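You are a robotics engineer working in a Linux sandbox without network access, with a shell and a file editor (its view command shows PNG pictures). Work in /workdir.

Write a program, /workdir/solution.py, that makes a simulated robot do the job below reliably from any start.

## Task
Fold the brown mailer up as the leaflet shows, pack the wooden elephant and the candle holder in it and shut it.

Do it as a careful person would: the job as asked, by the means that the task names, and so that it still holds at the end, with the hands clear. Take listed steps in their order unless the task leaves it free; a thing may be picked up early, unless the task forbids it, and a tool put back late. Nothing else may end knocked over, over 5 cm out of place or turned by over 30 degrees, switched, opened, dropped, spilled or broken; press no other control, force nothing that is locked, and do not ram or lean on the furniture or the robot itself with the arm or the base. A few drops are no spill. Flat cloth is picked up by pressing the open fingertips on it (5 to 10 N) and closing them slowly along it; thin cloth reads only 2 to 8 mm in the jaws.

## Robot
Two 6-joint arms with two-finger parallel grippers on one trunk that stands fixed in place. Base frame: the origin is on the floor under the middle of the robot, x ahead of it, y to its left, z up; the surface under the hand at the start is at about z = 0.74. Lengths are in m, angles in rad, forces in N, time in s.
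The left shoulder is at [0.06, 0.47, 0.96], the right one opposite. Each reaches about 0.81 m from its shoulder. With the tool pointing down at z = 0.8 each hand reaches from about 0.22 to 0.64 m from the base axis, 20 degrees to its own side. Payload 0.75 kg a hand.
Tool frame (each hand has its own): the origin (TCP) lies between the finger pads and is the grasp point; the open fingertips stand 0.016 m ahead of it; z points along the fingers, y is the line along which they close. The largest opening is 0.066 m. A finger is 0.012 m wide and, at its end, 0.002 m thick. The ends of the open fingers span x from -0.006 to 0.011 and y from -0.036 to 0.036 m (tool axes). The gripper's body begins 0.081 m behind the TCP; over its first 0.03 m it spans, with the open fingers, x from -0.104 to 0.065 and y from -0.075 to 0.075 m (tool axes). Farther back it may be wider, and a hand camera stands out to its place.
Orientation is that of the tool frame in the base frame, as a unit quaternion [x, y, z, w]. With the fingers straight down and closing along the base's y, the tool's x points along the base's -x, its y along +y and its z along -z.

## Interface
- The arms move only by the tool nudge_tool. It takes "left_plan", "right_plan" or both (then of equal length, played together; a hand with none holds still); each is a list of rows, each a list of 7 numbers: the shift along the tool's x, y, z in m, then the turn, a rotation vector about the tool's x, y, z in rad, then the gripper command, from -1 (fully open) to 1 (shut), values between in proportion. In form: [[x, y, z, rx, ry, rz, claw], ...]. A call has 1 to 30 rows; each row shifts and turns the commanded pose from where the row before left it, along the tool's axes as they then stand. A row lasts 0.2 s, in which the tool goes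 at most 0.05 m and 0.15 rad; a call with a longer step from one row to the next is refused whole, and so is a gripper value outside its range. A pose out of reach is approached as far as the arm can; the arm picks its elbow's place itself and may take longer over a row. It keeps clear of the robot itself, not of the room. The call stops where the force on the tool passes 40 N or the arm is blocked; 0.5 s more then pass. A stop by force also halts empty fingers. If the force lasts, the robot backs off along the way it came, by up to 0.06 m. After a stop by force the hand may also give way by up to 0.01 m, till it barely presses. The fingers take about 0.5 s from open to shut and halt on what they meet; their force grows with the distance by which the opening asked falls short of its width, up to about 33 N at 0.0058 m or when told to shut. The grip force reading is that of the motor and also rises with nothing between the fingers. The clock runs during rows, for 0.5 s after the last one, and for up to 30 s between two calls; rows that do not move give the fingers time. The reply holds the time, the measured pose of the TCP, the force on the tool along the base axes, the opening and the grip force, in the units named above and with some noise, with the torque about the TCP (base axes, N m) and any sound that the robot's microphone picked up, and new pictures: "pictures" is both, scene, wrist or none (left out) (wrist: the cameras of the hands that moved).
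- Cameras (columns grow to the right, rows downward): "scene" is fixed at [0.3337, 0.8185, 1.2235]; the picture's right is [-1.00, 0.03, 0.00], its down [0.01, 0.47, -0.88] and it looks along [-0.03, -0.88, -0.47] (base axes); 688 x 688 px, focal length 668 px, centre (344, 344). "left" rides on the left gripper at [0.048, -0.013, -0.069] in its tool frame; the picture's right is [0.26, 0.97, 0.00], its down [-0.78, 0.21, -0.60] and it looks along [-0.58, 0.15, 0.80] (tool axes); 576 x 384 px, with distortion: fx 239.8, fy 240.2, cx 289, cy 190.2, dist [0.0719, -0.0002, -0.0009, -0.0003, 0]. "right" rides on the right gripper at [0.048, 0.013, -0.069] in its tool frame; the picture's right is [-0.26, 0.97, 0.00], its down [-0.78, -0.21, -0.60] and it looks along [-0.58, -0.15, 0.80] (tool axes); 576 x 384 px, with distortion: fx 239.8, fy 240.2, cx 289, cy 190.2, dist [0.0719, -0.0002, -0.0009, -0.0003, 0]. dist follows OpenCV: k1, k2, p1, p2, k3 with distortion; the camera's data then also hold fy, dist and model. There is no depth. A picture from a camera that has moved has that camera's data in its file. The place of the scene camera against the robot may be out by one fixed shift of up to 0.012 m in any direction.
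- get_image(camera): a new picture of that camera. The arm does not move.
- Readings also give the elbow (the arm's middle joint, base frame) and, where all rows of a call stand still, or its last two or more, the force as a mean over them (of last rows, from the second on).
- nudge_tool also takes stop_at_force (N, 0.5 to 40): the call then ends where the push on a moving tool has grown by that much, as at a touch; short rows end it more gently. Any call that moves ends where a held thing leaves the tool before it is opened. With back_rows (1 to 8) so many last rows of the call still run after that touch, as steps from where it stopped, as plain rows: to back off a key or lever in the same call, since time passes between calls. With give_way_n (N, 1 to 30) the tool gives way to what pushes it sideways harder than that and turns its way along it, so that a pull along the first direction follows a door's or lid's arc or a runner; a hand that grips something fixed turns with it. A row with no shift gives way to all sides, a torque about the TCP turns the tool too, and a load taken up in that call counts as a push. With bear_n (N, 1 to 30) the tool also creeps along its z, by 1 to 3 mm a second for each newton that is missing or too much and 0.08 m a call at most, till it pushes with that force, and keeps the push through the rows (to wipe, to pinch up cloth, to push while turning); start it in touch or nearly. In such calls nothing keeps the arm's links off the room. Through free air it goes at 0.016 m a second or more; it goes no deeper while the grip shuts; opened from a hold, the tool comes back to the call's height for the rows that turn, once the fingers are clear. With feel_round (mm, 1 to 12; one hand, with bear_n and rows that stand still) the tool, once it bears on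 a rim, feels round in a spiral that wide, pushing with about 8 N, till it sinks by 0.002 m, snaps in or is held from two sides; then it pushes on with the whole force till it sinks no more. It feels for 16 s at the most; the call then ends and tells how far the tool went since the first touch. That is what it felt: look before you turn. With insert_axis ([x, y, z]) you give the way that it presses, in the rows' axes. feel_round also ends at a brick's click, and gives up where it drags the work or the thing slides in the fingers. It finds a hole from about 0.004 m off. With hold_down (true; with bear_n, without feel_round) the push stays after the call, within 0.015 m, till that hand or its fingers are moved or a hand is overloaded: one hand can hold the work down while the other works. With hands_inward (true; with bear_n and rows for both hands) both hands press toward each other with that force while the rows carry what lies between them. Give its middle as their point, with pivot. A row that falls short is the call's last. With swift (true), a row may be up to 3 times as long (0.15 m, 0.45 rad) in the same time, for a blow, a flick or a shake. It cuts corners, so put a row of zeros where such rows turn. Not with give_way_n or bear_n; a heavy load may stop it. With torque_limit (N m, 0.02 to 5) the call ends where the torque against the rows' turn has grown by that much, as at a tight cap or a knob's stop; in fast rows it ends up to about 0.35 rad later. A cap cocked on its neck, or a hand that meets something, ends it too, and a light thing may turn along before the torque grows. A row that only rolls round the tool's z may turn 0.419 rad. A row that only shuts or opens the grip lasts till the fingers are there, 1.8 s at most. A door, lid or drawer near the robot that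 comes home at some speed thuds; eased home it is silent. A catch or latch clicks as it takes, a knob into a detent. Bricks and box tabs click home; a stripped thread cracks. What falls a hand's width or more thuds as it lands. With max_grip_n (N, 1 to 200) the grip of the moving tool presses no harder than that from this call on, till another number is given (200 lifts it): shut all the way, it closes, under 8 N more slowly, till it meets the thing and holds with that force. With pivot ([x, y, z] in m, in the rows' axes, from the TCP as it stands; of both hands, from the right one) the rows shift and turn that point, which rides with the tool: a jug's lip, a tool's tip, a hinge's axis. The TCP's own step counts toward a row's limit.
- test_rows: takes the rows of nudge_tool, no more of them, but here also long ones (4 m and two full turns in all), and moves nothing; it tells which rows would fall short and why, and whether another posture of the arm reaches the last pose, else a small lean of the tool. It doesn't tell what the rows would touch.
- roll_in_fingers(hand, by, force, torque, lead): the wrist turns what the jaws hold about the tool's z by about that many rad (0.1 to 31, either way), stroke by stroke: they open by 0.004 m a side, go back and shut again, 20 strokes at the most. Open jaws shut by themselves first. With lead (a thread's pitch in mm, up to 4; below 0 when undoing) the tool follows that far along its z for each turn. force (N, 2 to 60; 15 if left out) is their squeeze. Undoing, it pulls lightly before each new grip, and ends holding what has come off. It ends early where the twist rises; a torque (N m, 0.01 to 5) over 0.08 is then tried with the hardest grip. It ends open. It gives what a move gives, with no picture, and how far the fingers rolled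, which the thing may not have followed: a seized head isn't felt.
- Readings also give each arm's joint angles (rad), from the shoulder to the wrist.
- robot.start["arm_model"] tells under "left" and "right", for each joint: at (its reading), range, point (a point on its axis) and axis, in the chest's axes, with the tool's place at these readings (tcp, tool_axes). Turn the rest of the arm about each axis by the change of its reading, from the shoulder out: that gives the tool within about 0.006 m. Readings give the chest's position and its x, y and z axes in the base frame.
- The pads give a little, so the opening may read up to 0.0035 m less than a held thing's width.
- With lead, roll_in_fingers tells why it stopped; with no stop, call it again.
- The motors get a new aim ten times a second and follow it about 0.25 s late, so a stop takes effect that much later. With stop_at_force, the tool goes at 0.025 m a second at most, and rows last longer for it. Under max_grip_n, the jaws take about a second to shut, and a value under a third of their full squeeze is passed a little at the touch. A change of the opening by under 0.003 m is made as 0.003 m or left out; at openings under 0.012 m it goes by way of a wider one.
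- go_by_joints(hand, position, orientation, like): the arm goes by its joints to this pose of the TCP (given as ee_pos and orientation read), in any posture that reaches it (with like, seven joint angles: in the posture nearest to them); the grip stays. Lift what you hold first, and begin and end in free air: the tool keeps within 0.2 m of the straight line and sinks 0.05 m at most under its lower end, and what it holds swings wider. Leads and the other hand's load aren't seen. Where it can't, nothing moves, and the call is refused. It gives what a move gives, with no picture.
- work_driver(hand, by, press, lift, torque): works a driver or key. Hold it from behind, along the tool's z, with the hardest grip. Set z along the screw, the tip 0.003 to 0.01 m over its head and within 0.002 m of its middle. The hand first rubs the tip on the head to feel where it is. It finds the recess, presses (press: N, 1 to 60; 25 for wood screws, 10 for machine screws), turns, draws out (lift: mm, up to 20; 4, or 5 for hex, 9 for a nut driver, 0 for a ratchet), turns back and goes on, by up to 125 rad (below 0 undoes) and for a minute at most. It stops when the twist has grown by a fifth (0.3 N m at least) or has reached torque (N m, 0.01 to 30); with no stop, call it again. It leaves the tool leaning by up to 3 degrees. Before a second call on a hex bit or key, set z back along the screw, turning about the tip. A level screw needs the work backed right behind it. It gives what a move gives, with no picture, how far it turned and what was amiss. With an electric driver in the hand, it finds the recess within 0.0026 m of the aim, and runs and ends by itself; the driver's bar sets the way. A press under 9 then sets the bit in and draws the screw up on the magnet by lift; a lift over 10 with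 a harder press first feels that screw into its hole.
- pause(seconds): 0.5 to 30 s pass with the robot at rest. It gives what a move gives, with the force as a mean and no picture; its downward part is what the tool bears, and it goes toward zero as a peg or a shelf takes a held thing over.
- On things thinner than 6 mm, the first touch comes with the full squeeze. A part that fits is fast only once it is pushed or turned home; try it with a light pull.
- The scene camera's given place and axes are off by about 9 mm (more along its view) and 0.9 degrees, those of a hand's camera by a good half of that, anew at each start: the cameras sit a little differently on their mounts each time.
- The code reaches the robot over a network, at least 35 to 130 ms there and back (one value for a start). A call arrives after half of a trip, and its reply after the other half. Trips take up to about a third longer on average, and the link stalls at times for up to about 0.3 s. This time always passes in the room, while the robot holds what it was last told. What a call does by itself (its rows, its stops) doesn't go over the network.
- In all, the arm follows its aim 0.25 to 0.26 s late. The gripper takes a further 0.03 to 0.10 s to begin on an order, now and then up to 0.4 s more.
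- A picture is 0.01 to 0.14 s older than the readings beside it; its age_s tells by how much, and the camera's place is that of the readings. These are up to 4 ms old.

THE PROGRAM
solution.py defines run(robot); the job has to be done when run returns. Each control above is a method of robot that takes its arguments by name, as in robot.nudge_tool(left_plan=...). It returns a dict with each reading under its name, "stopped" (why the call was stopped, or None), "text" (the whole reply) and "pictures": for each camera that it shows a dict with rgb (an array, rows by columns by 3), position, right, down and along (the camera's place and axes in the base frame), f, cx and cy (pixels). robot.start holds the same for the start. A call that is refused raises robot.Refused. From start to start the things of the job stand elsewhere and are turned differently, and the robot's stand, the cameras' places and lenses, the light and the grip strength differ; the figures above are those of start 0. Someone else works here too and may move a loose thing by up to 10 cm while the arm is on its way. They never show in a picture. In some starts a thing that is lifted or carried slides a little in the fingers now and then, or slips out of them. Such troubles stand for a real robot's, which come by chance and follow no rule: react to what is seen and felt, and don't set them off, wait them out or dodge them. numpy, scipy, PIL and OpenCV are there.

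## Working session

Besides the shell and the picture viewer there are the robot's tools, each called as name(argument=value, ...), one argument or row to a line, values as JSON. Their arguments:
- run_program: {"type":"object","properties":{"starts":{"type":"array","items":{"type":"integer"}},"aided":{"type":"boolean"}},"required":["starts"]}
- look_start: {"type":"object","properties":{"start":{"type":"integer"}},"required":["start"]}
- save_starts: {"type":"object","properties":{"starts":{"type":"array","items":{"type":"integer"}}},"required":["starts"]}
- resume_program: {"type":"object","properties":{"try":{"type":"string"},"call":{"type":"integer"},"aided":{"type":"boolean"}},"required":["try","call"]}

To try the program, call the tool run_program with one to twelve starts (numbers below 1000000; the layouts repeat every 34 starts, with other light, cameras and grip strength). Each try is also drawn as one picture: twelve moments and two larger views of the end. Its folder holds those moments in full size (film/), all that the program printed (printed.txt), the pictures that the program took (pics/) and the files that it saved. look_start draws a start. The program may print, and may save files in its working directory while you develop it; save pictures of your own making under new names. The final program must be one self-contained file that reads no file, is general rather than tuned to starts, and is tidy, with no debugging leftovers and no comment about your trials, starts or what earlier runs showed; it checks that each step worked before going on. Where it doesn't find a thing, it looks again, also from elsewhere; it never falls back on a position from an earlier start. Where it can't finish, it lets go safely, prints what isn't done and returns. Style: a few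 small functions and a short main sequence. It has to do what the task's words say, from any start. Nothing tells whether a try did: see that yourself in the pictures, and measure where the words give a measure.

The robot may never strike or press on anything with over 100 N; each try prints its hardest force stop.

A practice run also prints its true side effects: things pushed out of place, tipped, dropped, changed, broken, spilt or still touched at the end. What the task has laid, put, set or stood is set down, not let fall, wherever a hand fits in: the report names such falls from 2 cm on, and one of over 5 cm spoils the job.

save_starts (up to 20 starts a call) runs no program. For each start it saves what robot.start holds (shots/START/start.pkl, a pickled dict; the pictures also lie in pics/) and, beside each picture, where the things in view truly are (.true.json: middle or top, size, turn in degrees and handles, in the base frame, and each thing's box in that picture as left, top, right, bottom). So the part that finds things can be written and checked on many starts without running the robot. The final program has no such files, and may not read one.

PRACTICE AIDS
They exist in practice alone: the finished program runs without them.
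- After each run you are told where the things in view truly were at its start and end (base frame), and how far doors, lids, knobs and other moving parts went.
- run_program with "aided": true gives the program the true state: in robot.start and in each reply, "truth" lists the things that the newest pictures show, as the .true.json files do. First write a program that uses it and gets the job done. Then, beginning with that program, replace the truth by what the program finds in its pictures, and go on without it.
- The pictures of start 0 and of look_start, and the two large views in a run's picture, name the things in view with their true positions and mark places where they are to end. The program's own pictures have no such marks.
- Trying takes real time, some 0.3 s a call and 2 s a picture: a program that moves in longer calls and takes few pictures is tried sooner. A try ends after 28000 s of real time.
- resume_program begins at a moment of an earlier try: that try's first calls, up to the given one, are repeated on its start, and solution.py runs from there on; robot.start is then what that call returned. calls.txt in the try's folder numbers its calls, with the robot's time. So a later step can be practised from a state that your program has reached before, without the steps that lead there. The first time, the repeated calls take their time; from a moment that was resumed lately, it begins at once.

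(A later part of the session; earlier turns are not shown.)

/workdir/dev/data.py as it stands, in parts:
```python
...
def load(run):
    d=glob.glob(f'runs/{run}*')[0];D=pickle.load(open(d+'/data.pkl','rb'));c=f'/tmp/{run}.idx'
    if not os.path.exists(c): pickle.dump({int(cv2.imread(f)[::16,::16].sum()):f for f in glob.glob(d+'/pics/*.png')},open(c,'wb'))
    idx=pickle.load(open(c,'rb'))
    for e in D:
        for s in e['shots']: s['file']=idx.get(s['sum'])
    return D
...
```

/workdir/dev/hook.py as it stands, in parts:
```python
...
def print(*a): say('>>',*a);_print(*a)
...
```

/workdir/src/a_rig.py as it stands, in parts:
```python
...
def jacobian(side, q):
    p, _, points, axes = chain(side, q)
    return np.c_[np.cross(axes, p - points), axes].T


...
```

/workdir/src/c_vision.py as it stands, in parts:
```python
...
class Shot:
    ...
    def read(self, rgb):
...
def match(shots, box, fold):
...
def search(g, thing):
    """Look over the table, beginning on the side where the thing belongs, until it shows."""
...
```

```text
truly, parts that move: brown mailer left wall top turns from 90 (shut) to 0 (open) degrees: 0 at the start, -0.1 to 98.9 on the way, 87.6 at the end; brown mailer left inner wall turns from 90 (shut) to 0 (open) degrees: 0 at the start, 0 to 109.5 on the way, 91.7 at the end; brown mailer left outer wall turns from 90 (shut) to 0 (open) degrees: -0 at the start, -0 to 90.4 on the way, 89.5 at the end; brown mailer left front ear turns from 90 (shut) to 0 (open) degrees: -0 at the start, -0 to 149.2 on the way, 89.5 at the end; brown mailer left back ear turns from 90 (shut) to 0 (open) degrees: 0 at the start, -56.6 to 169.8 on the way, 89.5 at the end; brown mailer right back ear turns from 90 (shut) to 0 (open) degrees: 0 at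 the start, -59.1 to 172 on the way, 89.5 at the end; brown mailer front wall turns from 90 (shut) to 0 (open) degrees: 0 at the start, 0 to 94.4 on the way, 89.3 at the end; brown mailer right lid wing turns from 90 (shut) to 0 (open) degrees: 0 at the start, -1.2 to 151.8 on the way, 89 at the end
pack the candle holder: the candle holder is not in the fingers
The mailer is folded, packed and shut.

start 12: the program ran to its end; ended at 1313 s after 738 calls; force stops 1, the hardest at 41 N; side effects: none; picture: runs/071_start12/film.png
truly, at the start (base frame, m): brown mailer middle [0.309, 0.073, 0.741], turned -72.0 degrees; wooden elephant middle [0.295, 0.397, 0.748], turned 111.0 degrees; brown mailer inside top [0.313, 0.075, 0.743], turned -72.0 degrees; candle holder middle [0.306, -0.282, 0.75], turned -96.0 degrees; brown mailer right outer wall middle [0.347, -0.045, 0.741], turned to -0.0 degrees (shut 90.0, open 0.0); brown mailer right wall top middle [0.358, -0.077, 0.741], turned to 0.0 degrees (shut 90.0, open 0.0); brown mailer right inner wall middle [0.368, -0.109, 0.741], turned to 0.0 degrees (shut 90.0, open 0.0); brown mailer left back ear middle [0.358, 0.211, 0.741], turned to 0.0 degrees (shut 90.0, open 0.0); brown mailer left lid wing middle [0.447, 0.227, 0.741], turned to 0.0 degrees (shut 90.0, open 0.0); brown mailer right front ear middle [0.261, -0.064, 0.741], turned to -0.0 degrees (shut 90.0, open 0.0); brown mailer right back ear middle [0.429, -0.01, 0.741], turned to 0.0 degrees (shut 90.0, open 0.0); brown mailer left inner wall middle [0.251, 0.255, 0.741], turned to 0.0 degrees (shut 90.0, open 0.0); brown mailer left wall top middle [0.261, 0.224, 0.741], turned to 0.0 degrees (shut 90.0, open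 0.0); brown mailer left outer wall middle [0.272, 0.191, 0.741], turned to -0.0 degrees (shut 90.0, open 0.0); brown mailer front wall middle [0.224, 0.046, 0.741], turned to 0.0 degrees (shut 90.0, open 0.0); brown mailer back wall middle [0.395, 0.101, 0.741], turned to -0.0 degrees (shut 90.0, open 0.0)
truly, at the end (base frame, m): brown mailer middle [0.374, -0.011, 0.741], turned -89.0 degrees; brown mailer right wall top middle [0.376, -0.101, 0.803], turned to 87.4 degrees (shut 90.0, open 0.0); brown mailer left wall top middle [0.372, 0.08, 0.803], turned to 87.0 degrees (shut 90.0, open 0.0); brown mailer right outer wall middle [0.376, -0.104, 0.772], turned to 89.6 degrees (shut 90.0, open 0.0); brown mailer right inner wall middle [0.376, -0.097, 0.773], turned to 91.9 degrees (shut 90.0, open 0.0); brown mailer left lid wing middle [0.373, 0.071, 0.778], turned to 90.8 degrees (shut 90.0, open 0.0); brown mailer left outer wall middle [0.372, 0.083, 0.772], turned to 89.6 degrees (shut 90.0, open 0.0); brown mailer left inner wall middle [0.372, 0.076, 0.773], turned to 92.3 degrees (shut 90.0, open 0.0); brown mailer lid middle [0.375, -0.011, 0.8], turned to 91.5 degrees (shut 90.0, open 0.0); brown mailer back wall middle [0.433, -0.009, 0.772], turned to 90.8 degrees (shut 90.0, open 0.0); brown mailer front wall middle [0.315, -0.012, 0.772], turned to 89.3 degrees (shut 90.0, open 0.0); brown mailer tuck flap middle [0.318, -0.012, 0.771], turned to 88.1 degrees (shut 90.0, open 0.0)
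truly, parts that move: brown mailer right outer wall turns from 90 (shut) to 0 (open) degrees: -0 at the start, -0 to 90.5 on the way, 89.6 at the end; brown mailer right wall top turns from 90 (shut) to 0 (open) degrees: 0 at the start, -0.3 to 99.2 on the way, 87.4 at the end; brown mailer right inner wall turns from 90 (shut) to 0 (open) degrees: 0 at the start, 0 to 110.7 on the way, 91.9 at the end; brown mailer left back ear turns from 90 (shut) to 0 (open) degrees: 0 at the start, -42.9 to 171.7 on the way, 89.5 at the end; brown mailer left lid wing turns from 90 (shut) to 0 (open) degrees: 0 at the start, -19 to 154 on the way, 90.8 at the end; brown mailer right front ear turns from 90 (shut) to 0 (open) degrees: -0 at the start, -0 to 146.8 on the way, 89.5 at the end; brown mailer right back ear turns from 90 (shut) to 0 (open) degrees: 0 at the start, -42.9 to 172 on the way, 89.5 at the end; brown mailer left inner wall turns from 90 (shut) to 0 (open) degrees: 0 at the start, 0 to 108.8 on the way, 92.3 at the end
crease the back wall: stopped in row 2 (right hand): the force on the tool passed its limit at 41 N (the readings are from after the stop); the commanded pose is now the measured one
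The mailer is folded, packed and shut.

start 13: the program ran to its end; ended at 573 s after 389 calls; force stops 0; side effects: none; picture: runs/071_start13/film.png
truly, at the start (base frame, m): brown mailer middle [0.288, 0.063, 0.741], turned -56.0 degrees; wooden elephant middle [0.381, 0.389, 0.748], turned 78.0 degrees; brown mailer inside top [0.291, 0.065, 0.743], turned -56.0 degrees; candle holder middle [0.349, -0.239, 0.75], turned -123.0 degrees; brown mailer right front ear middle [0.279, -0.082, 0.741], turned to -0.0 degrees (shut 90.0, open 0.0); brown mailer right outer wall middle [0.357, -0.04, 0.741], turned to -0.0 degrees (shut 90.0, open 0.0); brown mailer right wall top middle [0.375, -0.068, 0.741], turned to 0.0 degrees (shut 90.0, open 0.0); brown mailer front wall middle [0.214, 0.014, 0.741], turned to 0.0 degrees (shut 90.0, open 0.0); brown mailer right inner wall middle [0.394, -0.096, 0.741], turned to 0.0 degrees (shut 90.0, open 0.0); brown mailer left lid wing middle [0.379, 0.249, 0.741], turned to 0.0 degrees (shut 90.0, open 0.0); brown mailer left back ear middle [0.298, 0.209, 0.741], turned to 0.0 degrees (shut 90.0, open 0.0); brown mailer right back ear middle [0.426, 0.015, 0.741], turned to 0.0 degrees (shut 90.0, open 0.0); brown mailer lid middle [0.436, 0.161, 0.741], turned to -0.0 degrees (shut 90.0, open 0.0); brown mailer back wall middle [0.363, 0.113, 0.741], turned to -0.0 degrees (shut 90.0, open 0.0); brown mailer left outer wall middle [0.22, 0.167, 0.741], turned to -0.0 degrees (shut 90.0, open 0.0); brown mailer left wall top middle [0.201, 0.195, 0.741], turned to 0.0 degrees (shut 90.0, open 0.0)
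truly, at the end (base frame, m): brown mailer middle [0.229, -0.023, 0.742], turned -67.0 degrees; wooden elephant middle [0.305, 0.452, 0.748], turned 78.0 degrees; brown mailer inside top [0.233, -0.021, 0.743], turned -67.0 degrees; candle holder middle [0.308, -0.45, 0.75], turned -124.0 degrees; brown mailer left lid wing middle [0.27, 0.107, 0.857], turned to -2.7 degrees (shut 90.0, open 0.0); brown mailer right lid wing middle [0.349, -0.086, 0.857], turned to 0.1 degrees (shut 90.0, open 0.0); brown mailer tuck flap middle [0.345, 0.025, 0.927], turned to -34.7 degrees (shut 90.0, open 0.0); brown mailer right inner wall middle [0.303, -0.199, 0.742], turned to 0.5 degrees (shut 90.0, open 0.0); brown mailer right wall top middle [0.29, -0.169, 0.742], turned to -0.2 degrees (shut 90.0, open 0.0); brown mailer right back ear middle [0.335, -0.104, 0.77], turned to -5.8 degrees (shut 90.0, open 0.0); brown mailer left back ear middle [0.246, 0.11, 0.77], turned to -5.8 degrees (shut 90.0, open 0.0); brown mailer right outer wall middle [0.277, -0.137, 0.742], turned to -0.0 degrees (shut 90.0, open 0.0); brown mailer lid middle [0.309, 0.01, 0.856], turned to -8.5 degrees (shut 90.0, open 0.0); brown mailer right front ear middle [0.192, -0.164, 0.742], turned to 1.4 degrees (shut 90.0, open 0.0); brown mailer left inner wall middle [0.155, 0.154, 0.742], turned to -0.0 degrees (shut 90.0, open 0.0); brown mailer left wall top middle [0.168, 0.123, 0.742], turned to 0.2 degrees (shut 90.0, open 0.0)
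truly, parts that move: brown mailer right front ear turns from 90 (shut) to 0 (open) degrees: -0 at the start, -0 to 1.4 on the way, 1.4 at the end; brown mailer right outer wall turns from 90 (shut) to 0 (open) degrees: -0 at the start, -0.1 to -0 on the way, -0 at the end; brown mailer right wall top turns from 90 (shut) to 0 (open) degrees: 0 at the start, -0.5 to 0.4 on the way, -0.2 at the end; brown mailer front wall turns from 90 (shut) to 0 (open) degrees: 0 at the start, 0 to 0.1 on the way, -0 at the end; brown mailer right inner wall turns from 90 (shut) to 0 (open) degrees: 0 at the start, 0 to 0.5 on the way, 0.5 at the end; brown mailer left lid wing turns from 90 (shut) to 0 (open) degrees: 0 at the start, -19.9 to 53.1 on the way, -2.7 at the end; brown mailer left back ear turns from 90 (shut) to 0 (open) degrees: 0 at the start, -18.9 to 0 on the way, -5.8 at the end; brown mailer right back ear turns from 90 (shut) to 0 (open) degrees: 0 at the start, -18.9 to 0 on the way, -5.8 at the end
slide the blank into place: it found no way there; nothing moved
slide the blank into place: it found no way there; nothing moved
slide the blank into place: it found no way there; nothing moved
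slide the blank into place: it found no way there; nothing moved
Not done: slide the blank into place, and all that follows it.

start 14: the program ran to its end; ended at 541 s after 360 calls; force stops 5, the hardest at 45 N; side effects: none; picture: runs/071_start14/film.png
truly, at the start (base frame, m): brown mailer middle [0.319, -0.108, 0.741], turned -82.0 degrees; wooden elephant middle [0.407, 0.196, 0.748], turned -47.0 degrees; brown mailer inside top [0.323, -0.107, 0.743], turned -82.0 degrees; candle holder middle [0.444, -0.32, 0.75], turned -113.0 degrees; brown mailer left inner wall middle [0.292, 0.081, 0.741], turned to 0.0 degrees (shut 90.0, open 0.0); brown mailer left wall top middle [0.297, 0.048, 0.741], turned to 0.0 degrees (shut 90.0, open 0.0); brown mailer left back ear middle [0.39, 0.019, 0.741], turned to 0.0 degrees (shut 90.0, open 0.0); brown mailer left outer wall middle [0.302, 0.015, 0.741], turned to -0.0 degrees (shut 90.0, open 0.0); brown mailer right inner wall middle [0.346, -0.297, 0.741], turned to 0.0 degrees (shut 90.0, open 0.0); brown mailer right wall top middle [0.341, -0.264, 0.741], turned to 0.0 degrees (shut 90.0, open 0.0); brown mailer left lid wing middle [0.481, 0.02, 0.741], turned to 0.0 degrees (shut 90.0, open 0.0); brown mailer right outer wall middle [0.336, -0.231, 0.741], turned to -0.0 degrees (shut 90.0, open 0.0); brown mailer left front ear middle [0.216, -0.005, 0.741], turned to -0.0 degrees (shut 90.0, open 0.0); brown mailer right back ear middle [0.422, -0.211, 0.741], turned to 0.0 degrees (shut 90.0, open 0.0); brown mailer back wall middle [0.408, -0.096, 0.741], turned to -0.0 degrees (shut 90.0, open 0.0); brown mailer right front ear middle [0.248, -0.235, 0.741], turned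 to -0.0 degrees (shut 90.0, open 0.0)
truly, at the end (base frame, m): brown mailer middle [0.318, -0.003, 0.742], turned -90.0 degrees; wooden elephant middle [0.312, 0.449, 0.748], turned -56.0 degrees; brown mailer inside top [0.322, -0.003, 0.743], turned -90.0 degrees; candle holder middle [0.31, -0.451, 0.75], turned -114.0 degrees; brown mailer left inner wall middle [0.318, 0.189, 0.742], turned to -0.0 degrees (shut 90.0, open 0.0); brown mailer right inner wall middle [0.318, -0.194, 0.742], turned to 0.9 degrees (shut 90.0, open 0.0); brown mailer left lid wing middle [0.459, 0.101, 0.829], turned to 17.9 degrees (shut 90.0, open 0.0); brown mailer right lid wing middle [0.463, -0.107, 0.824], turned to 0.1 degrees (shut 90.0, open 0.0); brown mailer left wall top middle [0.318, 0.155, 0.742], turned to 0.2 degrees (shut 90.0, open 0.0); brown mailer right wall top middle [0.318, -0.16, 0.742], turned to -0.1 degrees (shut 90.0, open 0.0); brown mailer left back ear middle [0.398, 0.114, 0.762], turned to 0.0 degrees (shut 90.0, open 0.0); brown mailer right back ear middle [0.398, -0.119, 0.762], turned to 0.1 degrees (shut 90.0, open 0.0); brown mailer left outer wall middle [0.318, 0.121, 0.742], turned to 0.0 degrees (shut 90.0, open 0.0); brown mailer right outer wall middle [0.318, -0.127, 0.742], turned to 0.0 degrees (shut 90.0, open 0.0); brown mailer left front ear middle [0.23, 0.114, 0.742], turned to 0.0 degrees (shut 90.0, open 0.0); brown mailer right front ear middle [0.23, -0.119, 0.742], turned to 0.0 degrees (shut 90.0, open 0.0)
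truly, parts that move: brown mailer left inner wall turns from 90 (shut) to 0 (open) degrees: 0 at the start, 0 to 0 on the way, -0 at the end; brown mailer left wall top turns from 90 (shut) to 0 (open) degrees: 0 at the start, 0 to 0.2 on the way, 0.2 at the end; brown mailer left back ear turns from 90 (shut) to 0 (open) degrees: 0 at the start, 0 to 0 on the way, 0 at the end; brown mailer left outer wall turns from 90 (shut) to 0 (open) degrees: -0 at the start, -0 to -0 on the way, 0 at the end; brown mailer right inner wall turns from 90 (shut) to 0 (open) degrees: 0 at the start, 0 to 0.9 on the way, 0.9 at the end; brown mailer right wall top turns from 90 (shut) to 0 (open) degrees: 0 at the start, -0.3 to 0.2 on the way, -0.1 at the end; brown mailer left lid wing turns from 90 (shut) to 0 (open) degrees: 0 at the start, 0 to 42.1 on the way, 17.9 at the end; brown mailer right outer wall turns from 90 (shut) to 0 (open) degrees: -0 at the start, -0 to -0 on the way, 0 at the end
set the wooden elephant aside: stopped in row 2 (left hand): the force on the tool passed its limit at 40 N (the readings are from after the stop); the commanded pose is now the measured one
crease the back wall: stopped (right hand): the force on the tool passed its limit at 45 N (the readings are from after the stop); the commanded pose is now the measured one
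crease the back wall: stopped (right hand): the force on the tool passed its limit at 40 N (the readings are from after the stop); the commanded pose is now the measured one
crease the back wall: stopped in row 8 (right hand): the force on the tool passed its limit at 40 N (the readings are from after the stop); the commanded pose is now the measured one
crease the back wall: stopped (right hand): the force on the tool passed its limit at 40 N (the readings are from after the stop); the commanded pose is now the measured one
Not done: crease the back wall, and all that follows it.
```

```bash
cd /workdir && for n in 25 13 14; do echo; echo "== $n"; grep -v 'left the tool' runs/071_start$n/out.txt | sed 's/ look / /; s/  */ /g; s/ *$//; s/the force on the tool passed its limit/FORCE/; s/(the readings are.*one//' | cut -c1-190 ; done
```

```text
== 25
cal [0.99] [370.4 52.2 34.1] warp [ 4.1 -3.5 -0.5] [ 0. 0.5 -0.4 1.7 -2. 2.1] [-0.6 0.4 -0.8 0.2 1.9 -2.6]
#95 q98 370 53 34
#126 q99 370 53 34
#154 q97 315 1 6
#177 q97 255 -1 1
#185 prise:869 |l e[-1 3 1] F[-3 2 1] w66 |r e[-3 6 5] F[4 4 3] w0 stopped in row 24 (left hand): FORCE at 40 N (the readings are from after the || lw=15
>> lift a wing: stopped in row 24 (left hand): FORCE at 40 N 
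#204 q99 225 9 -6 lw=15
#208 pinned:763 |r e[ 0 2 74] F[1 2 3] w0 right hand out of reach, approached as far as the arm can: row 1 (row 1: the arm would meet the robo ||
#213 raise_back:899 |l e[0 0 0] F[ 5 -3 -8] w66 heard: thud, thud ||
#217 pinned:765 |r e[ 3 13 92] F[ 1 0 -5] w0 ||
#243 q0,0,0,2 -42 383 55 E[-326 383 55] tilt 10 B=38 lw=20
>> Not done: find the mailer, and all that follows it.
real time 588 sim [331.6]

== 13
cal [0.98] [292.8 60.5 33.5] warp [ 4.5 -2.9 -0. ] [-0.8 -0.1 -0.3 2.4 -0.2 -2.1] [ 0.9 0.1 0.1 -2.8 -2.1 -2.1]
#92 q99 293 61 33
#123 q99 293 61 34
#150 q96 263 2 6
#173 q99 256 -1 1
#196 q98 257 0 1 lw=23
#221 q97 257 -1 1 B=47
#244 q95 314 -1 1
#251 crease_back:915 |l e[33 -5 39] F[16 9 31] w0 || B=57 tk=-4
#255 pinned:765 |r e[ 2 3 23] F[-1 1 -6] w66 ||
#267 q80 232 -25 23 B=46 tk=-1/-35
#274 crease_back:915 |l e[17 -1 28] F[ 3 15 24] w0 left hand out of reach, approached as far as the arm can: row 28 (row 28: the arm would meet the rob || B=140 lbe=-6 rbe=-6 lid=-15 lw=-19
#304 q42,40,82 233 -25 23 F=-6/-0 B=80 lbe=29/-6 rbe=-7 ri=7/0
>> slide the blank into place: it found no way there; nothing moved
#326 q81 233 -25 23 F=-6/-0 lbe=29/-6 ri=7/0
>> slide the blank into place: it found no way there; nothing moved
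#347 q81 233 -25 23 F=-6/-0 lbe=29/-6 ri=7/0
>> slide the blank into place: it found no way there; nothing moved
#368 q82 233 -25 23 F=-6/-0 lbe=29/-6 ri=7/0
>> slide the blank into place: it found no way there; nothing moved
#389 q81 233 -25 23 F=-6/-0 lbe=29/-6 ri=7/0
>> Not done: slide the blank into place, and all that follows it.
real time 936 sim [573.2]

== 14
cal [0.98] [ 320.7 -106.8 7.9] warp [ 1.7 1.2 -0.1] [ 1.1 0.1 -0.4 -3.7 -0.2 -2.2] [-0.2 0.3 0.1 0.5 -0.5 -3.2]
#92 q98 320 -107 8
#111 pick:1065 |l e[ 3 -1 12] F[-6 6 20] w66 ||
#112 pick:1066 |l e[ -2 -10 13] F[-4 4 0] w0 stopped in row 2 (left hand): FORCE at 40 N (the readings are from after the ||
>> set the wooden elephant aside: stopped in row 2 (left hand): FORCE at 40 N 
#127 q99 320 -107 8
#155 q99 320 -107 8
#183 q99 264 -9 4
#206 q99 254 2 0
#229 q100 255 4 0 lw=18
#254 q94 255 3 -1 B=47
#277 q94 316 0 -1
#282 crease_back:914 stopped (right hand): FORCE at 45 N (the readings are from after the stop); t ||
>> crease the back wall: stopped (right hand): FORCE at 45 N 
#300 q94 317 0 -1 B=44
#304 crease_back:914 stopped (right hand): FORCE at 40 N (the readings are from after the stop); t ||
>> crease the back wall: stopped (right hand): FORCE at 40 N 
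#322 q94 318 0 -1 B=44
#325 pinned:763 |r e[-2 1 6] F[-1 0 3] w66 stopped in row 8 (right hand): FORCE at 40 N (the readings are from after the ||
>> crease the back wall: stopped in row 8 (right hand): FORCE at 40 N 
#338 q94 319 -1 0 B=44
#342 crease_back:914 stopped (right hand): FORCE at 40 N (the readings are from after the stop); t ||
>> crease the back wall: stopped (right hand): FORCE at 40 N 
#360 q93 319 -2 0 B=43
>> Not done: crease the back wall, and all that follows it.
real time 845 sim [541.2]
```

View /workdir/runs/071_start25/film.png

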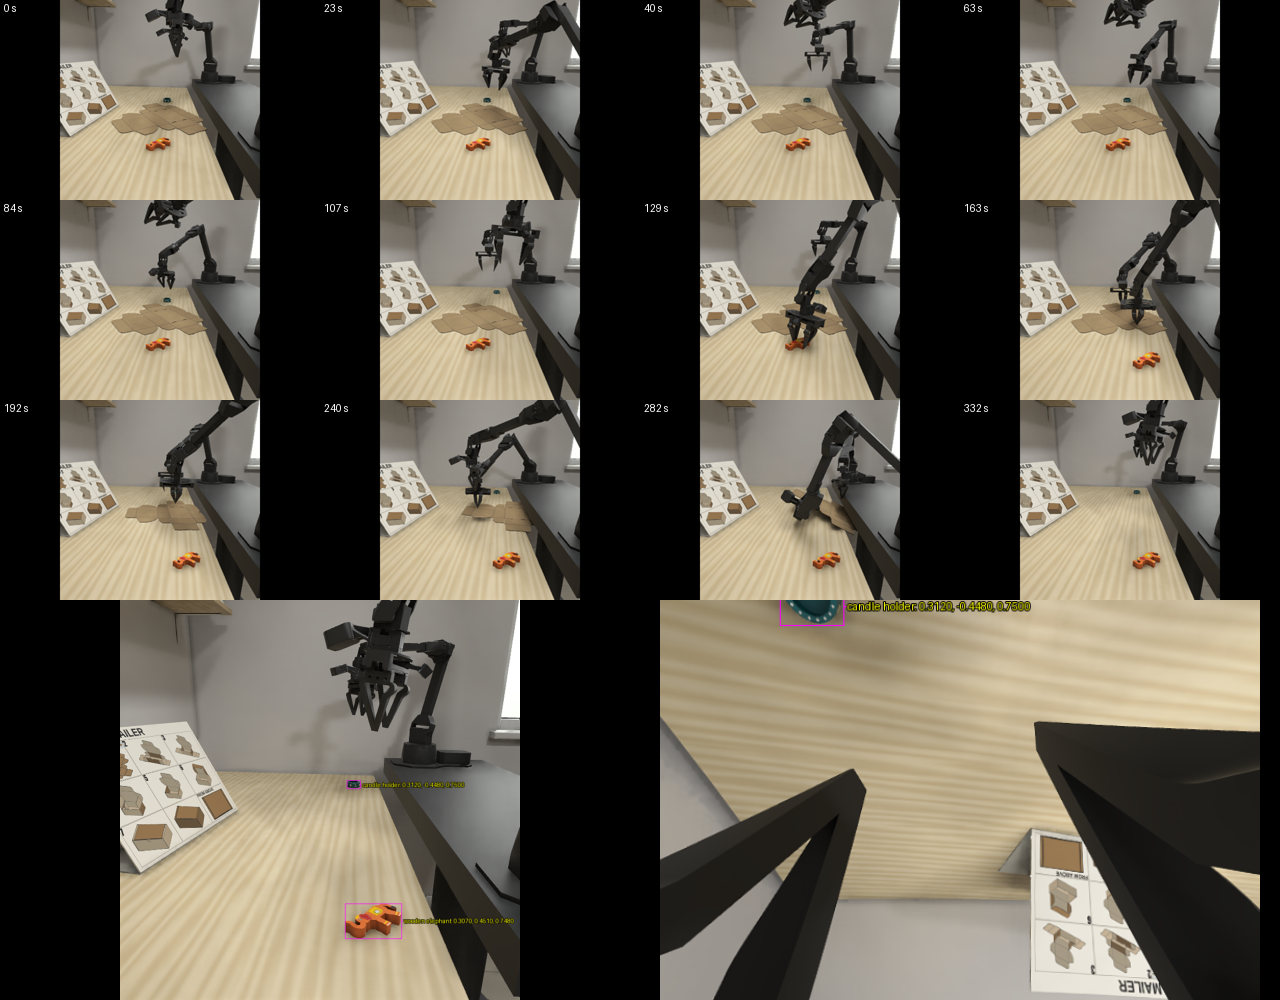

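```bash
cd /workdir && cat > dev/stops.py <<'E'
exec(open('/workdir/dev/data.py').read())
import re
for d in sorted(glob.glob(f'runs/{sys.argv[1]}*')):
    L=pickle.load(open(d+'/log.pkl','rb'));A={int(l[1:].split()[0]):l for l in open(d+'/all.txt') if re.match(r'#\d+ \w+:\d+ .*(passed its|was blocked)',l)}
    for r in L:
        if r['n'] in A:
            l=A[r['n']];h=re.search(r'\((\w+) hand',l).group(1);R=r['reply'];q=np.delete(R[h+'_joint angles'],2);J=jacobian(1 if h=='left' else -1,q)
            print(d[-7:],r['n'],r['tag'],h,re.search(r'stopped[^(]*',l).group(0)[7:],np.round(R[h+'_ee_pos'],3),'q',q.round(2),'F',R[h+'_wrist_force'],'gain',np.abs(np.linalg.inv(J.T)[:3]).sum(0).round(0))
E
python dev/stops.py 071; sed -n '/^#245/,/^#256/p' runs/071_start13/all.txt | cut -c1-200;  sed -n '/^#178/,/^#193/p' runs/071_start25/all.txt | cut -c1-200
```

```text
_start1 201 pinned:763 right  in row 7  [ 0.23 -0.03  0.76] q [ 1.2   0.69  1.6   0.02  0.83 -2.  ] F [0.9, 2.9, 0.8] gain [3. 5. 7. 0. 6. 3.]
start10 178 pinned:763 right  in row 7  [ 0.23 -0.04  0.76] q [ 1.15  0.67  1.62  0.12  0.84 -2.11] F [0.8, 1.3, -0.2] gain [3. 5. 7. 1. 6. 3.]
start12 210 pinned:765 right  in row 2  [ 0.31 -0.16  0.76] q [ 0.6   0.53  2.26 -1.42 -0.59  0.54] F [0.3, -1.1, 3.3] gain [ 5.  5.  6. 10.  2. 11.]
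start14 112 pick:1066 left  in row 2  [0.41 0.18 0.77] q [ 0.68  0.71  1.49  0.03  1.1  -0.14] F [-3.7, 3.6, -0.1] gain [3. 6. 8. 1. 6. 3.]
start14 282 crease_back:914 right   [ 0.3  -0.16  0.76] q [ 0.62  0.52  2.3  -1.33 -0.59  0.53] F [-0.2, -0.8, 4.1] gain [ 5.  5.  6. 10.  2. 11.]
start14 304 crease_back:914 right   [ 0.3  -0.16  0.76] q [ 0.62  0.52  2.3  -1.34 -0.59  0.53] F [-0.3, -0.8, 2.5] gain [ 5.  5.  6. 10.  2. 11.]
start14 325 pinned:763 right  in row 8  [ 0.3  -0.16  0.76] q [ 0.62  0.52  2.29 -1.34 -0.59  0.53] F [-0.8, 0.3, 3.0] gain [ 5.  5.  6. 10.  2. 11.]
start14 342 crease_back:914 right   [ 0.3  -0.17  0.76] q [ 0.61  0.52  2.29 -1.36 -0.59  0.55] F [0.0, 0.3, 2.7] gain [ 5.  5.  6. 10.  2. 11.]
_start2 152 pinned:763 right  in row 7  [ 0.23 -0.05  0.76] q [ 1.18  0.68  1.6   0.05  0.92 -2.07] F [-2.6, -4.3, 0.0] gain [3. 5. 7. 0. 6. 3.]
_start2 170 pinned:763 right  in row 7  [ 0.23 -0.05  0.76] q [ 1.18  0.69  1.59  0.05  0.92 -2.06] F [-1.5, -3.9, -0.3] gain [3. 5. 7. 0. 6. 3.]
start25 185 prise:869 left  in row 24  [0.44 0.1  0.8 ] q [0.74 0.78 1.26 0.1  1.05 0.67] F [-2.9, 1.8, 0.8] gain [ 3.  6. 10.  0.  7.  3.]
_start9 623 pick:1065 left  in row 5  [0.32 0.44 0.77] q [ 0.22  0.27  2.38 -0.27  0.62 -0.62] F [-4.1, -1.0, 5.2] gain [4. 6. 5. 3. 6. 6.]
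#245 pinned:762  || 
#246 pinned:762  || 
#247 pinned:763 |r e[-1 -1  6] F[-11 -11  37] w66  || 
#248 crease_back:914  || 
#249 crease_back:914  || 
#250 crease_back:914 |l e[ 0  0 -1] F[-8  1  5] w0  || 
#251 crease_back:915 |l e[33 -5 39] F[16  9 31] w0  || B=57 tk=-4
#252 crease_back:916  || lid=4 tk=-12
#253 crease_back:917 |l e[1 1 2] F[10 -3 -7] w0  || B=47 lid=1 tk=-35
#254 crease_back:918  || 
#255 pinned:765 |r e[ 2  3 23] F[-1  1 -6] w66  || 
#256 pinned:766  || 
#178 pinned:762  || 
#179 pinned:762  || 
#180 pinned:762 |r e[2 2 0] F[-7 -6  2] w0  || 
#181 pinned:763 |r e[0 2 4] F[-4 -5 22] w0  || 
#182 prise:866  || 
#183 prise:866  || 
#184 prise:867 |l e[-1  2  1] F[-5 22 13] w66 |r e[0 2 4] F[ -2 -15  25] w0  || 
#185 prise:869 |l e[-1  3  1] F[-3  2  1] w66 |r e[-3  6  5] F[4 4 3] w0 stopped in row 24 (left hand): the force on the tool passed its limit at 40 N (the readings are from after the || lw=15
>> lift a wing: stopped in row 24 (left hand): the force on the tool passed its limit at 40 N (the readings are from after the stop); the commanded pose is now the measured one
#186 withdraw:848 |l e[0 0 0] F[-2  2  0] w66  || 
#187 withdraw:848 |l e[-1  3 -2] F[-1  0 -5] w66  || 
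#188 withdraw:848 |l e[-1  6 -3] F[ 0  0 -5] w66  || 
#189 withdraw:850  || 
#190 withdraw:848 |r e[ 3 -3  1] F[ 2  3 -1] w10  || 
#191 withdraw:848 |r e[ 0 -5 -5] F[ 7  6 -6] w10  || 
#192 withdraw:848 |r e[ 0 -7 -1] F[-1  0 -6] w10  || 
#193 withdraw:850  || 
```

```bash
cd /workdir && for n in 0 1 2 3 8 9 10 11 12; do echo; echo "== $n"; grep -v 'left the tool' runs/071_start$n/out.txt | sed 's/ look / /; s/  */ /g; s/ *$//; s/the force on the tool passed its limit/FORCE/; s/(the readings are.*//; s/heard: //' | grep -v -E '^#[0-9]+ q(8[0-9]|9[0-9]|100) [0-9]+ -?[0-9]+ -?[0-9]( E\[[-0-2 ]*\])?( [a-zA-Z]+=-?[0-9]+)*$' | grep -v 'roll_side.*click' | cut -c1-150 | tr '\n' ';' ; done
```

```text
== 0
cal [0.98] [242.4 -42.8 3.9] warp [ 1.3 -6.3 -0.2] [-1.2 0.5 0.2 4.3 -0.1 -1.2] [ 1.4 0.6 0.1 -6. -0.8 2.1];#229 crease_back:915 |l e[13 -5 24] F[ 6 3 24] w0 || B=142 lbe=-8 rbe=-8;#477 q94 397 3 -1 E[2 1 0] lo=83 lt=97/88 li=89/92;#545 q90 397 6 1 ro=82 rt=97/87 ri=90;#708 q84 376 -5 0 lw=89/93;#748 q90 375 -8 1 lid=87/92 tk=80/88;>> The mailer is folded, packed and shut.;real time 2898 sim [1278.9];
== 1
cal [0.98] [308.1 -30.4 -35.8] warp [ 0.7 -1.6 -0.8] [ 0.7 0.3 -0. -0.6 -2.2 -0.2] [-1. 0.1 -0.3 0.8 2.7 2.1];#92 q99 308 -31 -36;#123 q99 308 -31 -36;#201 pinned:763 |r e[ 0 -2 0] F[1 3 1] w0 stopped in row 7 (right hand): FORCE at 40 N ;>> raise the back wall: stopped in row 7 (right hand): FORCE at 40 N ;#270 crease_back:915 |l e[15 -5 25] F[ 7 4 24] w0 || B=142 lbe=-9 rbe=-9;#518 q93 399 2 -3 lo=90 lt=90/87 li=96/92;#586 q92 402 3 -2 ro=82 rt=96/87 ri=90;>> pack the candle holder: the candle holder has slipped out;#818 q88 372 -8 1 lid=86/92 tk=80/88;>> The mailer is folded, packed and shut.;real time 3084 sim [1394.9];
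== 2
cal [0.97] [244.1 27.5 17.8] warp [2.9 2.1 0.3] [-0.3 0.3 -0.3 -0.5 0.6 -1.2] [ 0.6 0.3 0.2 -0.8 -2.4 1.7];#92 q98 244 27 18;#152 pinned:763 |r e[-1 -1 1] F[-3 -4 0] w0 stopped in row 7 (right hand): FORCE at 40 N ;>> raise the back wall: stopped in row 7 (right hand): FORCE at 40 N ;#170 pinned:763 |r e[-1 -2 1] F[-2 -4 0] w0 stopped in row 7 (right hand): FORCE at 40 N ;>> raise the back wall: stopped in row 7 (right hand): FORCE at 40 N ;#239 crease_back:915 |l e[14 -5 25] F[ 4 6 23] w0 || B=142 lbe=-9 rbe=-9;#471 q46,46,73 398 0 0 lbe=82/95 lo=48 lt=33 li=21/2;#496 q93 400 3 0 lo=89 lt=91/87 li=96/92;#563 q91 403 7 1 E[2 1 0] rfe=82/90 ro=81/90 rt=98/88 ri=88/92;>> pack the candle holder: the candle holder is not in the fingers;#695 q85 375 6 1 rw=86/90;#757 q88 377 -4 0 lw=86/89;#796 q90 375 -7 1 lid=86/91 tk=78/88;>> The mailer is folded, packed and shut.;real time 3148 sim [1387.1];
== 3
cal [0.98] [311.4 -10.7 24.7] warp [-5.1 0.8 -0.1] [ 0.7 0.2 -0.5 -2.1 1.7 0.8] [-0.1 0.2 0. -0.2 2.1 0.7];#92 q100 311 -11 25;#123 q99 312 -10 25;#252 crease_back:915 |l e[16 -6 25] F[ 7 4 24] w0 || B=142 lbe=-9 rbe=-9;#500 q93 394 1 -1 lo=90 lt=90/87 li=96/92;#568 q91 394 5 0 ro=82 rt=96/87 ri=91;#732 q88 376 -8 -1 lw=88/91;#772 q91 377 -11 -1 lid=87/92 tk=79/88;>> The mailer is folded, packed and shut.;real time 2842 sim [1284.1];
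== 8
cal [0.96] [258.9 87. 23.2] warp [3. 1.4 0.2] [ 0.3 0.2 0.1 -1.1 -1.3 0.2] [-0.7 -0.1 0.6 2.4 -1.7 -2.5];#92 q97 259 87 23;#203 crease_back:915 |l e[12 -4 28] F[ 2 9 29] w0 || B=142 lbe=-9 rbe=-9;#450 q93 398 0 -2 lo=87 lt=92/80 li=95/99;#463 q91 396 -1 -2 F=90/87 lt=88/80 li=92/99;#476 q94 397 0 -2 F=90 lt=88/80 li=92/99;#494 q87 398 0 -2 lt=88/80 li=92/99 ro=51 rt=49;#518 q88 400 2 -1 lt=88/80 li=92/99 ro=82/90 rt=97/87 ri=89/92;#531 q90 398 4 -2 F=90 lt=88/80 li=92/99;#559 q89 398 4 -2 lt=88/80 li=92/99;>> pack the wooden elephant: the wooden elephant has slipped out;#591 q89 398 4 -2 lt=88/80 li=92/99;#619 q88 396 9 -3 lt=88/80 li=92/99;#632 q85 374 3 -1 F=90 lt=88/80 li=92/99;#650 q84 373 6 0 lt=88/80 li=92/99 rw=88;#663 q88 373 5 0 F=90 lt=88/80 li=92/99;#676 q87 375 -2 1 F=90 lt=88/80 li=92/99;#694 q84 376 -5 0 tk=61 lt=88/80 li=92/99;#712 q85 376 -5 0 lw=88/91 lt=88/80 li=92/99;#725 q89 376 -6 0 F=90 lt=88/80 li=92/99;#752 q90 377 -12 0 lid=88/92 tk=78/88 lt=88/80 li=92/99;>> The mailer is folded, packed and shut.;real time 3014 sim [1328.5];
== 9
cal [0.97] [260.6 5.8 35.9] warp [-1.4 -0.2 -0.3] [-0.4 0.3 0.1 2. -0.8 3.2] [-1.8 0.3 0. 4.4 1.8 -3. ];#92 q92 261 6 36;#123 q94 261 6 36;#252 crease_back:915 |l e[15 -5 25] F[ 1 7 26] w0 || B=142 lbe=-8 rbe=-8;#500 q91 404 0 -5 lo=89 lt=90/87 li=97/92;#568 q91 405 1 -5 ro=82/90 rt=97/88 ri=89;#623 pick:1065 |l e[ 5 0 13] F[-4 -1 5] w65 stopped in row 5 (left hand): FORCE at 48 N ;>> pack the wooden elephant: stopped in row 5 (left hand): FORCE at 48 N ;#747 q38,38,69 374 -4 0 tk=62;#765 q87 375 -6 0 lw=88/92;#805 q90 375 -10 1 lid=86/92 tk=80/88;>> The mailer is folded, packed and shut.;real time 3088 sim [1364.1];
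== 10
cal [0.97] [337.9 -70.9 21.9] warp [-3.8 -5.8 -0.3] [-0.9 -0. -0.3 3.5 1.9 4.4] [ 1.1 0. -0.3 -4.7 1.5 2.8];#92 q98 338 -71 22;#123 q99 338 -71 22;#178 pinned:763 |r e[-2 -1 2] F[1 1 0] w0 stopped in row 7 (right hand): FORCE at 40 N ;>> raise the back wall: stopped in row 7 (right hand): FORCE at 40 N ;#247 crease_back:915 |l e[14 -4 25] F[ 6 2 24] w0 || B=142 lbe=-8 rbe=-8;#495 q92 393 -3 -2 lo=82 lt=98/87 li=88/92;#563 q90 396 -2 -1 ro=81 rt=97/87 ri=89/92;>> pack the candle holder: the candle holder is not in the fingers;#752 q94 374 -5 0 lw=86/89;#791 q92 374 -11 0 lid=88/91 tk=78/88;>> The mailer is folded, packed and shut.;real time 2959 sim [1345.2];
== 11
cal [0.97] [299.3 -77.9 -21.2] warp [-3.4 -4.1 -0.3] [-0.7 -0. -0.2 2.7 0.8 -0.4] [ 1. -0.2 -0.3 -4.4 1.5 1.2];#92 q98 300 -79 -21;#123 q98 300 -78 -21;#231 crease_back:915 |l e[12 -3 27] F[ 3 9 30] w0 || B=142 lbe=-9 rbe=-9;#478 q92 400 -1 -3 lo=89 lt=91/88 li=96/92;#545 q89 401 2 -2 ro=82 rt=95/87 ri=91;>> pack the candle holder: the candle holder is not in the fingers;#734 q86 375 -5 -1 lw=86/90;#773 q88 373 -10 0 lid=86/92 tk=80/88;>> The mailer is folded, packed and shut.;real time 2953 sim [1315.5];
== 12
cal [0.98] [311.7 74. 18. ] warp [2.6 0.8 0.2] [-0.2 0.2 -0.2 0. -0.2 1.8] [-0.2 0.2 0.2 1.1 -1.2 -0.9];#95 q99 312 74 18;#206 crease_back:915 |l e[16 -5 24] F[ 6 3 23] w0 || B=142 lbe=-8 rbe=-8;#210 pinned:765 |r e[ 2 1 -80] F[ 0 -1 3] w66 stopped in row 2 (right hand): FORCE at 41 N ;>> crease the back wall: stopped in row 2 (right hand): FORCE at 41 N ;#225 q97 315 1 1 B=88 lbe=-21 rbe=-22/-19;#441 q49,49,74 393 2 -1 lo=50 lt=32 li=20/2;#464 q94 395 2 -1 lo=82 lt=98/87 li=89/92;#532 q91 397 3 0 rfe=83/90 ro=82 rt=98/88 ri=89/92;#698 q87 374 -4 0 lw=87/91;#738 q87 376 -10 1 lid=85/92 tk=80/88;>>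 The mailer is folded, packed and shut.;real time 3034 sim [1312.7];
```

```bash
cd /workdir && cat > dev/forces.py <<'E'
# largest force readings by call site
import sys,glob,re,collections,numpy as np
M=collections.defaultdict(list)
for d in sorted(glob.glob(f'/workdir/runs/{sys.argv[1]}*')):
    L=[l for l in open(d+'/all.txt') if re.match(r'#\d+ \w+:\d+',l)]
    for i,l in enumerate(L):
        tag=l.split()[1]
        if tag.startswith('pinned'): tag+='>'+next((x.split()[1].split(':')[0] for x in L[i:] if not x.split()[1].startswith('pinned')),'')
        for h,e,F in re.findall(r'\|(\w) e\[(.*?)\] F\[(.*?)\]',l):
            if 'stopped' not in l: M[tag,h].append((np.linalg.norm(np.array(F.split(),float)),int(e.split()[2])))
for k,v in M.items():
    v=np.array(v)
    if v[:,0].max()>float(sys.argv[2]): print(*k,*[f'{f:.0f}({e:.0f})' for f,e in v[np.argsort(-v[:,0])][:14]],'n',len(v))
E
python dev/forces.py 071 24; for n in 2 10 11 1 8 9; do echo == $n; grep -B9 -A3 -E '^>> pack' runs/071_start$n/all.txt | grep -v -E '^#[0-9]+ \S+  \|\| $' | cut -c1-170; done; echo == 14; sed -n '/^#93/,/^#114/p' runs/071_start14/all.txt | grep -v -E '^#[0-9]+ \S+  \|\| $' | cut -c1-150
```

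```text
slide:784 l 33(4) 31(2) 30(4) 30(2) 28(4) 27(4) 27(3) 27(3) 24(3) 21(1) 21(2) 20(1) 20(1) 20(2) n 38
slide:784 r 37(5) 35(5) 34(5) 32(5) 31(4) 29(5) 29(4) 27(3) 24(3) 24(3) 23(2) 23(3) 23(3) 22(3) n 38
slide:790 l 26(4) 25(3) 25(3) 25(3) 25(2) 24(3) 24(4) 24(3) 23(3) 22(1) 22(2) 21(1) 21(2) 21(2) n 38
slide:790 r 27(5) 27(5) 26(5) 25(5) 25(5) 24(2) 24(3) 24(4) 22(3) 22(1) 22(4) 22(3) 22(2) 22(3) n 38
pinned:763>prise r 27(5) 27(4) 26(5) 25(1) 25(3) 25(1) 25(1) 24(1) 24(5) 24(5) 24(4) 24(1) 24(1) 24(4) n 21
prise:867 l 35(1) 34(1) 34(0) 31(0) 30(0) 30(1) 30(-1) 28(1) 26(1) 26(1) 25(1) 25(0) 24(1) 24(0) n 21
prise:867 r 34(5) 33(5) 32(1) 31(5) 31(5) 30(1) 30(1) 30(1) 30(5) 29(4) 29(4) 29(1) 29(2) 28(4) n 21
prise:869 l 26(7) 25(1) 25(3) 24(2) 24(3) 24(5) 22(-2) 22(3) 22(8) 22(3) 21(1) 21(-1) 20(6) 20(9) n 20
prise:869 r 29(4) 29(5) 27(5) 27(1) 27(1) 26(1) 26(4) 26(5) 26(5) 26(2) 26(3) 26(0) 26(5) 25(1) n 20
prise:870 r 29(4) 27(5) 26(3) 25(0) 25(5) 25(5) 25(5) 24(5) 24(5) 24(5) 24(1) 24(3) 24(3) 24(2) n 20
pinned:763>raise_back r 29(2) 27(1) 27(1) 26(1) 26(2) 25(1) 25(1) 25(1) 24(2) 23(0) 22(1) 4(74) n 12
pinned:763>crease_back r 40(6) 38(6) 37(5) 37(6) 37(5) 36(5) 35(5) 33(6) 33(5) 33(4) 32(4) 31(4) 31(6) 28(4) n 14
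crease_back:915 l 36(39) 31(27) 30(28) 28(28) 27(25) 25(25) 25(25) 25(24) 25(25) 24(25) 24(24) n 11
pinned:763>raise_front r 26(1) 26(1) 25(1) 25(1) 25(1) 24(2) 22(1) 21(0) 21(-1) n 9
raise_side:1004 r 30(10) 26(7) 25(7) 24(6) 21(4) 20(5) 20(3) 15(2) 13(-6) n 9
roll_side:1035 l 27(-2) 27(-2) 25(-2) 25(-3) 23(-2) 22(-3) 22(-2) 20(-1) 19(-2) n 9
roll_side:1026 r 28(6) 12(5) 12(1) 11(5) 11(0) 11(4) 11(4) 11(4) 11(1) 11(0) 10(1) 10(0) 9(4) 9(5) n 19
roll_side:1035 r 26(0) 26(-1) 26(-1) 24(-2) 24(-1) 24(-3) 22(-1) 21(-1) 19(-2) n 9
== 2
#581 sight candle -1 [ 0.314 -0.448] err [ 1. -0. -0.]
#584 pick:1058 |r e[1 1 1] F[0 1 4] w66  || 
#586 sight candle -1 [ 0.314 -0.448] err [1. 0. 0.]
#587 pick:1065 |r e[0 0 0] F[0 1 4] w66  || 
#588 pick:1066 |r e[ 0  0 -1] F[-3  0  2] w0  || 
>> pack the candle holder: the candle holder is not in the fingers
#589 withdraw:848 |r e[ 0 -1 -1] F[2 1 3] w10  || 
#590 withdraw:848 |r e[ 0  1 -1] F[-1 -1 -6] w10  || 
#591 withdraw:848 |r e[ 0  0 -1] F[ 0  0 -7] w10  || 
== 10
#581 sight candle -1 [ 0.31  -0.451] err [-1. -0. -0.]
#584 pick:1058 |r e[1 0 0] F[-1  0  4] w66  || 
#586 sight candle -1 [ 0.313 -0.451] err [ 2. -0. -0.]
#587 pick:1065 |r e[ 0 -1  1] F[3 0 5] w66  || 
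#588 pick:1066 |r e[-1 -1  0] F[-3  0  1] w0  || 
>> pack the candle holder: the candle holder is not in the fingers
#589 withdraw:848 |r e[ 0 -1  0] F[3 1 2] w10  || 
#590 withdraw:848 |r e[0 0 0] F[ 0  0 -6] w10  || 
#591 withdraw:848 |r e[ 0 -1  0] F[ 0  1 -7] w10  || 
== 11
#563 sight candle -1 [ 0.309 -0.45 ] err [-1. -0.  0.]
#566 pick:1058 |r e[1 0 0] F[2 1 4] w66  || 
#568 sight candle -1 [ 0.312 -0.45 ] err [ 1. -0. -0.]
#569 pick:1065 |r e[2 0 1] F[2 0 4] w66  || 
#570 pick:1066 |r e[ 0 -1  0] F[0 1 3] w0  || 
>> pack the candle holder: the candle holder is not in the fingers
#571 withdraw:848 |r e[ 0 -1  0] F[4 1 2] w10  || 
#572 withdraw:848 |r e[-1  1 -1] F[ 0  0 -7] w10  || 
#573 withdraw:848 |r e[0 0 0] F[ 0  1 -7] w10  || 
== 1
#607 pick:1058 |r e[2 0 1] F[0 0 3] w66  || 
#609 sight candle -1 [ 0.312 -0.45 ] err [ 2.  0. -0.]
#610 pick:1065 |r e[ 1 -1  1] F[2 0 4] w66  || 
#611 pick:1066 |r e[ 0 -1  0] F[4 0 8] w51  || 
#612 pack:1089 |r e[-1  0 -1] F[ 0 -1 -8] w51  || 
#613 pack:1092 |r e[ -34 -198  -60] F[3 1 0] w8 stopped in row 5 (right hand): the held thing left the tool; the commanded pose is now the measured one || 
#614 pack:1092 |l e[-1  3 -2] F[ 2 -2  1] w66 |r e[-3 -2 -1] F[ 0 -2 -7] w0  || 
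>> pack the candle holder: the candle holder has slipped out
#615 withdraw:848 |r e[-3  0  0] F[ 1  0 -6] w10  || 
#616 withdraw:848 |r e[-3 -1 -1] F[ 0  0 -7] w10  || 
#617 withdraw:848 |r e[-3  0 -1] F[ 0  0 -6] w10  || 
== 8
#569 sight wooden 1 [0.312 0.402] err [ 4.  1. -1.]
#570 pick:1058 |l e[0 1 1] F[-5  1  0] w66  || 
#572 sight wooden 1 [0.312 0.402] err [ 4.  1. -1.]
#573 pick:1065 |l e[0 0 1] F[3 0 3] w66  || 
#574 pick:1066 |l e[-1  0 -1] F[2 1 5] w43  || 
#575 pack:1089 |l e[-1  0  0] F[ 0  1 -6] w43  || 
#576 pack:1092 |l e[-10  35 -39] F[-2  4  0] w8 stopped in row 23 (left hand): the held thing left the tool; the commanded pose is now the measured one || 
#577 pack:1092 |l e[-1  1 -1] F[-1  1 -5] w0 |r e[-2 -1 -2] F[1 2 0] w66  || 
>> pack the wooden elephant: the wooden elephant has slipped out
#578 withdraw:848 |l e[-1  1 -1] F[ 0  0 -5] w10  || 
#579 withdraw:848 |l e[-2  2 -2] F[ 0  0 -5] w10  || 
#580 withdraw:848 |l e[-4  2 -2] F[ 0  1 -6] w10  || 
== 9
#617 pick:1058 |l e[ 1 -1  1] F[2 0 4] w66  || 
#619 sight wooden 1 [0.309 0.447] err [ 2. -1. -2.]
#620 pick:1058 |l e[0 0 1] F[-8  2  1] w66  || 
#622 sight wooden 1 [0.309 0.447] err [ 2. -1. -2.]
#623 pick:1065 |l e[ 5  0 13] F[-4 -1  5] w65 stopped in row 5 (left hand): the force on the tool passed its limit at 48 N (the readings are from after the  || 
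>> pack the wooden elephant: stopped in row 5 (left hand): the force on the tool passed its limit at 48 N (the readings are from after the stop); the commanded pose is no
#624 withdraw:848 |l e[0 0 0] F[-2 -1  4] w66  || 
#625 withdraw:848 |l e[-4  1 -3] F[ 0  2 -8] w66  || 
#626 withdraw:848 |l e[-3  1 -3] F[-2  0 -6] w66  || 
== 14
#97 sight candle -1 [ 0.31 -0.45] err [-1. -0. -0.]
#102 sight wooden 1 [0.406 0.194] err [-3. -3. -5.]
#105 pick:1058 |l e[ 0 -2  1] F[-8  7  2] w66  || 
#107 sight wooden 1 [0.41  0.196] err [ 1. -1. -4.]
#108 pick:1058 |l e[ 0 -1  1] F[-8  6  0] w66  || 
#110 sight wooden 1 [0.409 0.196] err [ 1. -1. -4.]
#111 pick:1065 |l e[ 3 -1 12] F[-6  6 20] w66  || 
#112 pick:1066 |l e[ -2 -10  13] F[-4  4  0] w0 stopped in row 2 (left hand): the force on the tool passed its limit at 40 N (the readings are from af
>> set the wooden elephant aside: stopped in row 2 (left hand): the force on the tool passed its limit at 40 N (the readings are from after the stop);
#113 withdraw:848 |l e[0 0 0] F[ 4 -3  2] w10  || 
#114 withdraw:848 |l e[-2  2 -2] F[ 0  0 -5] w10  || 
```

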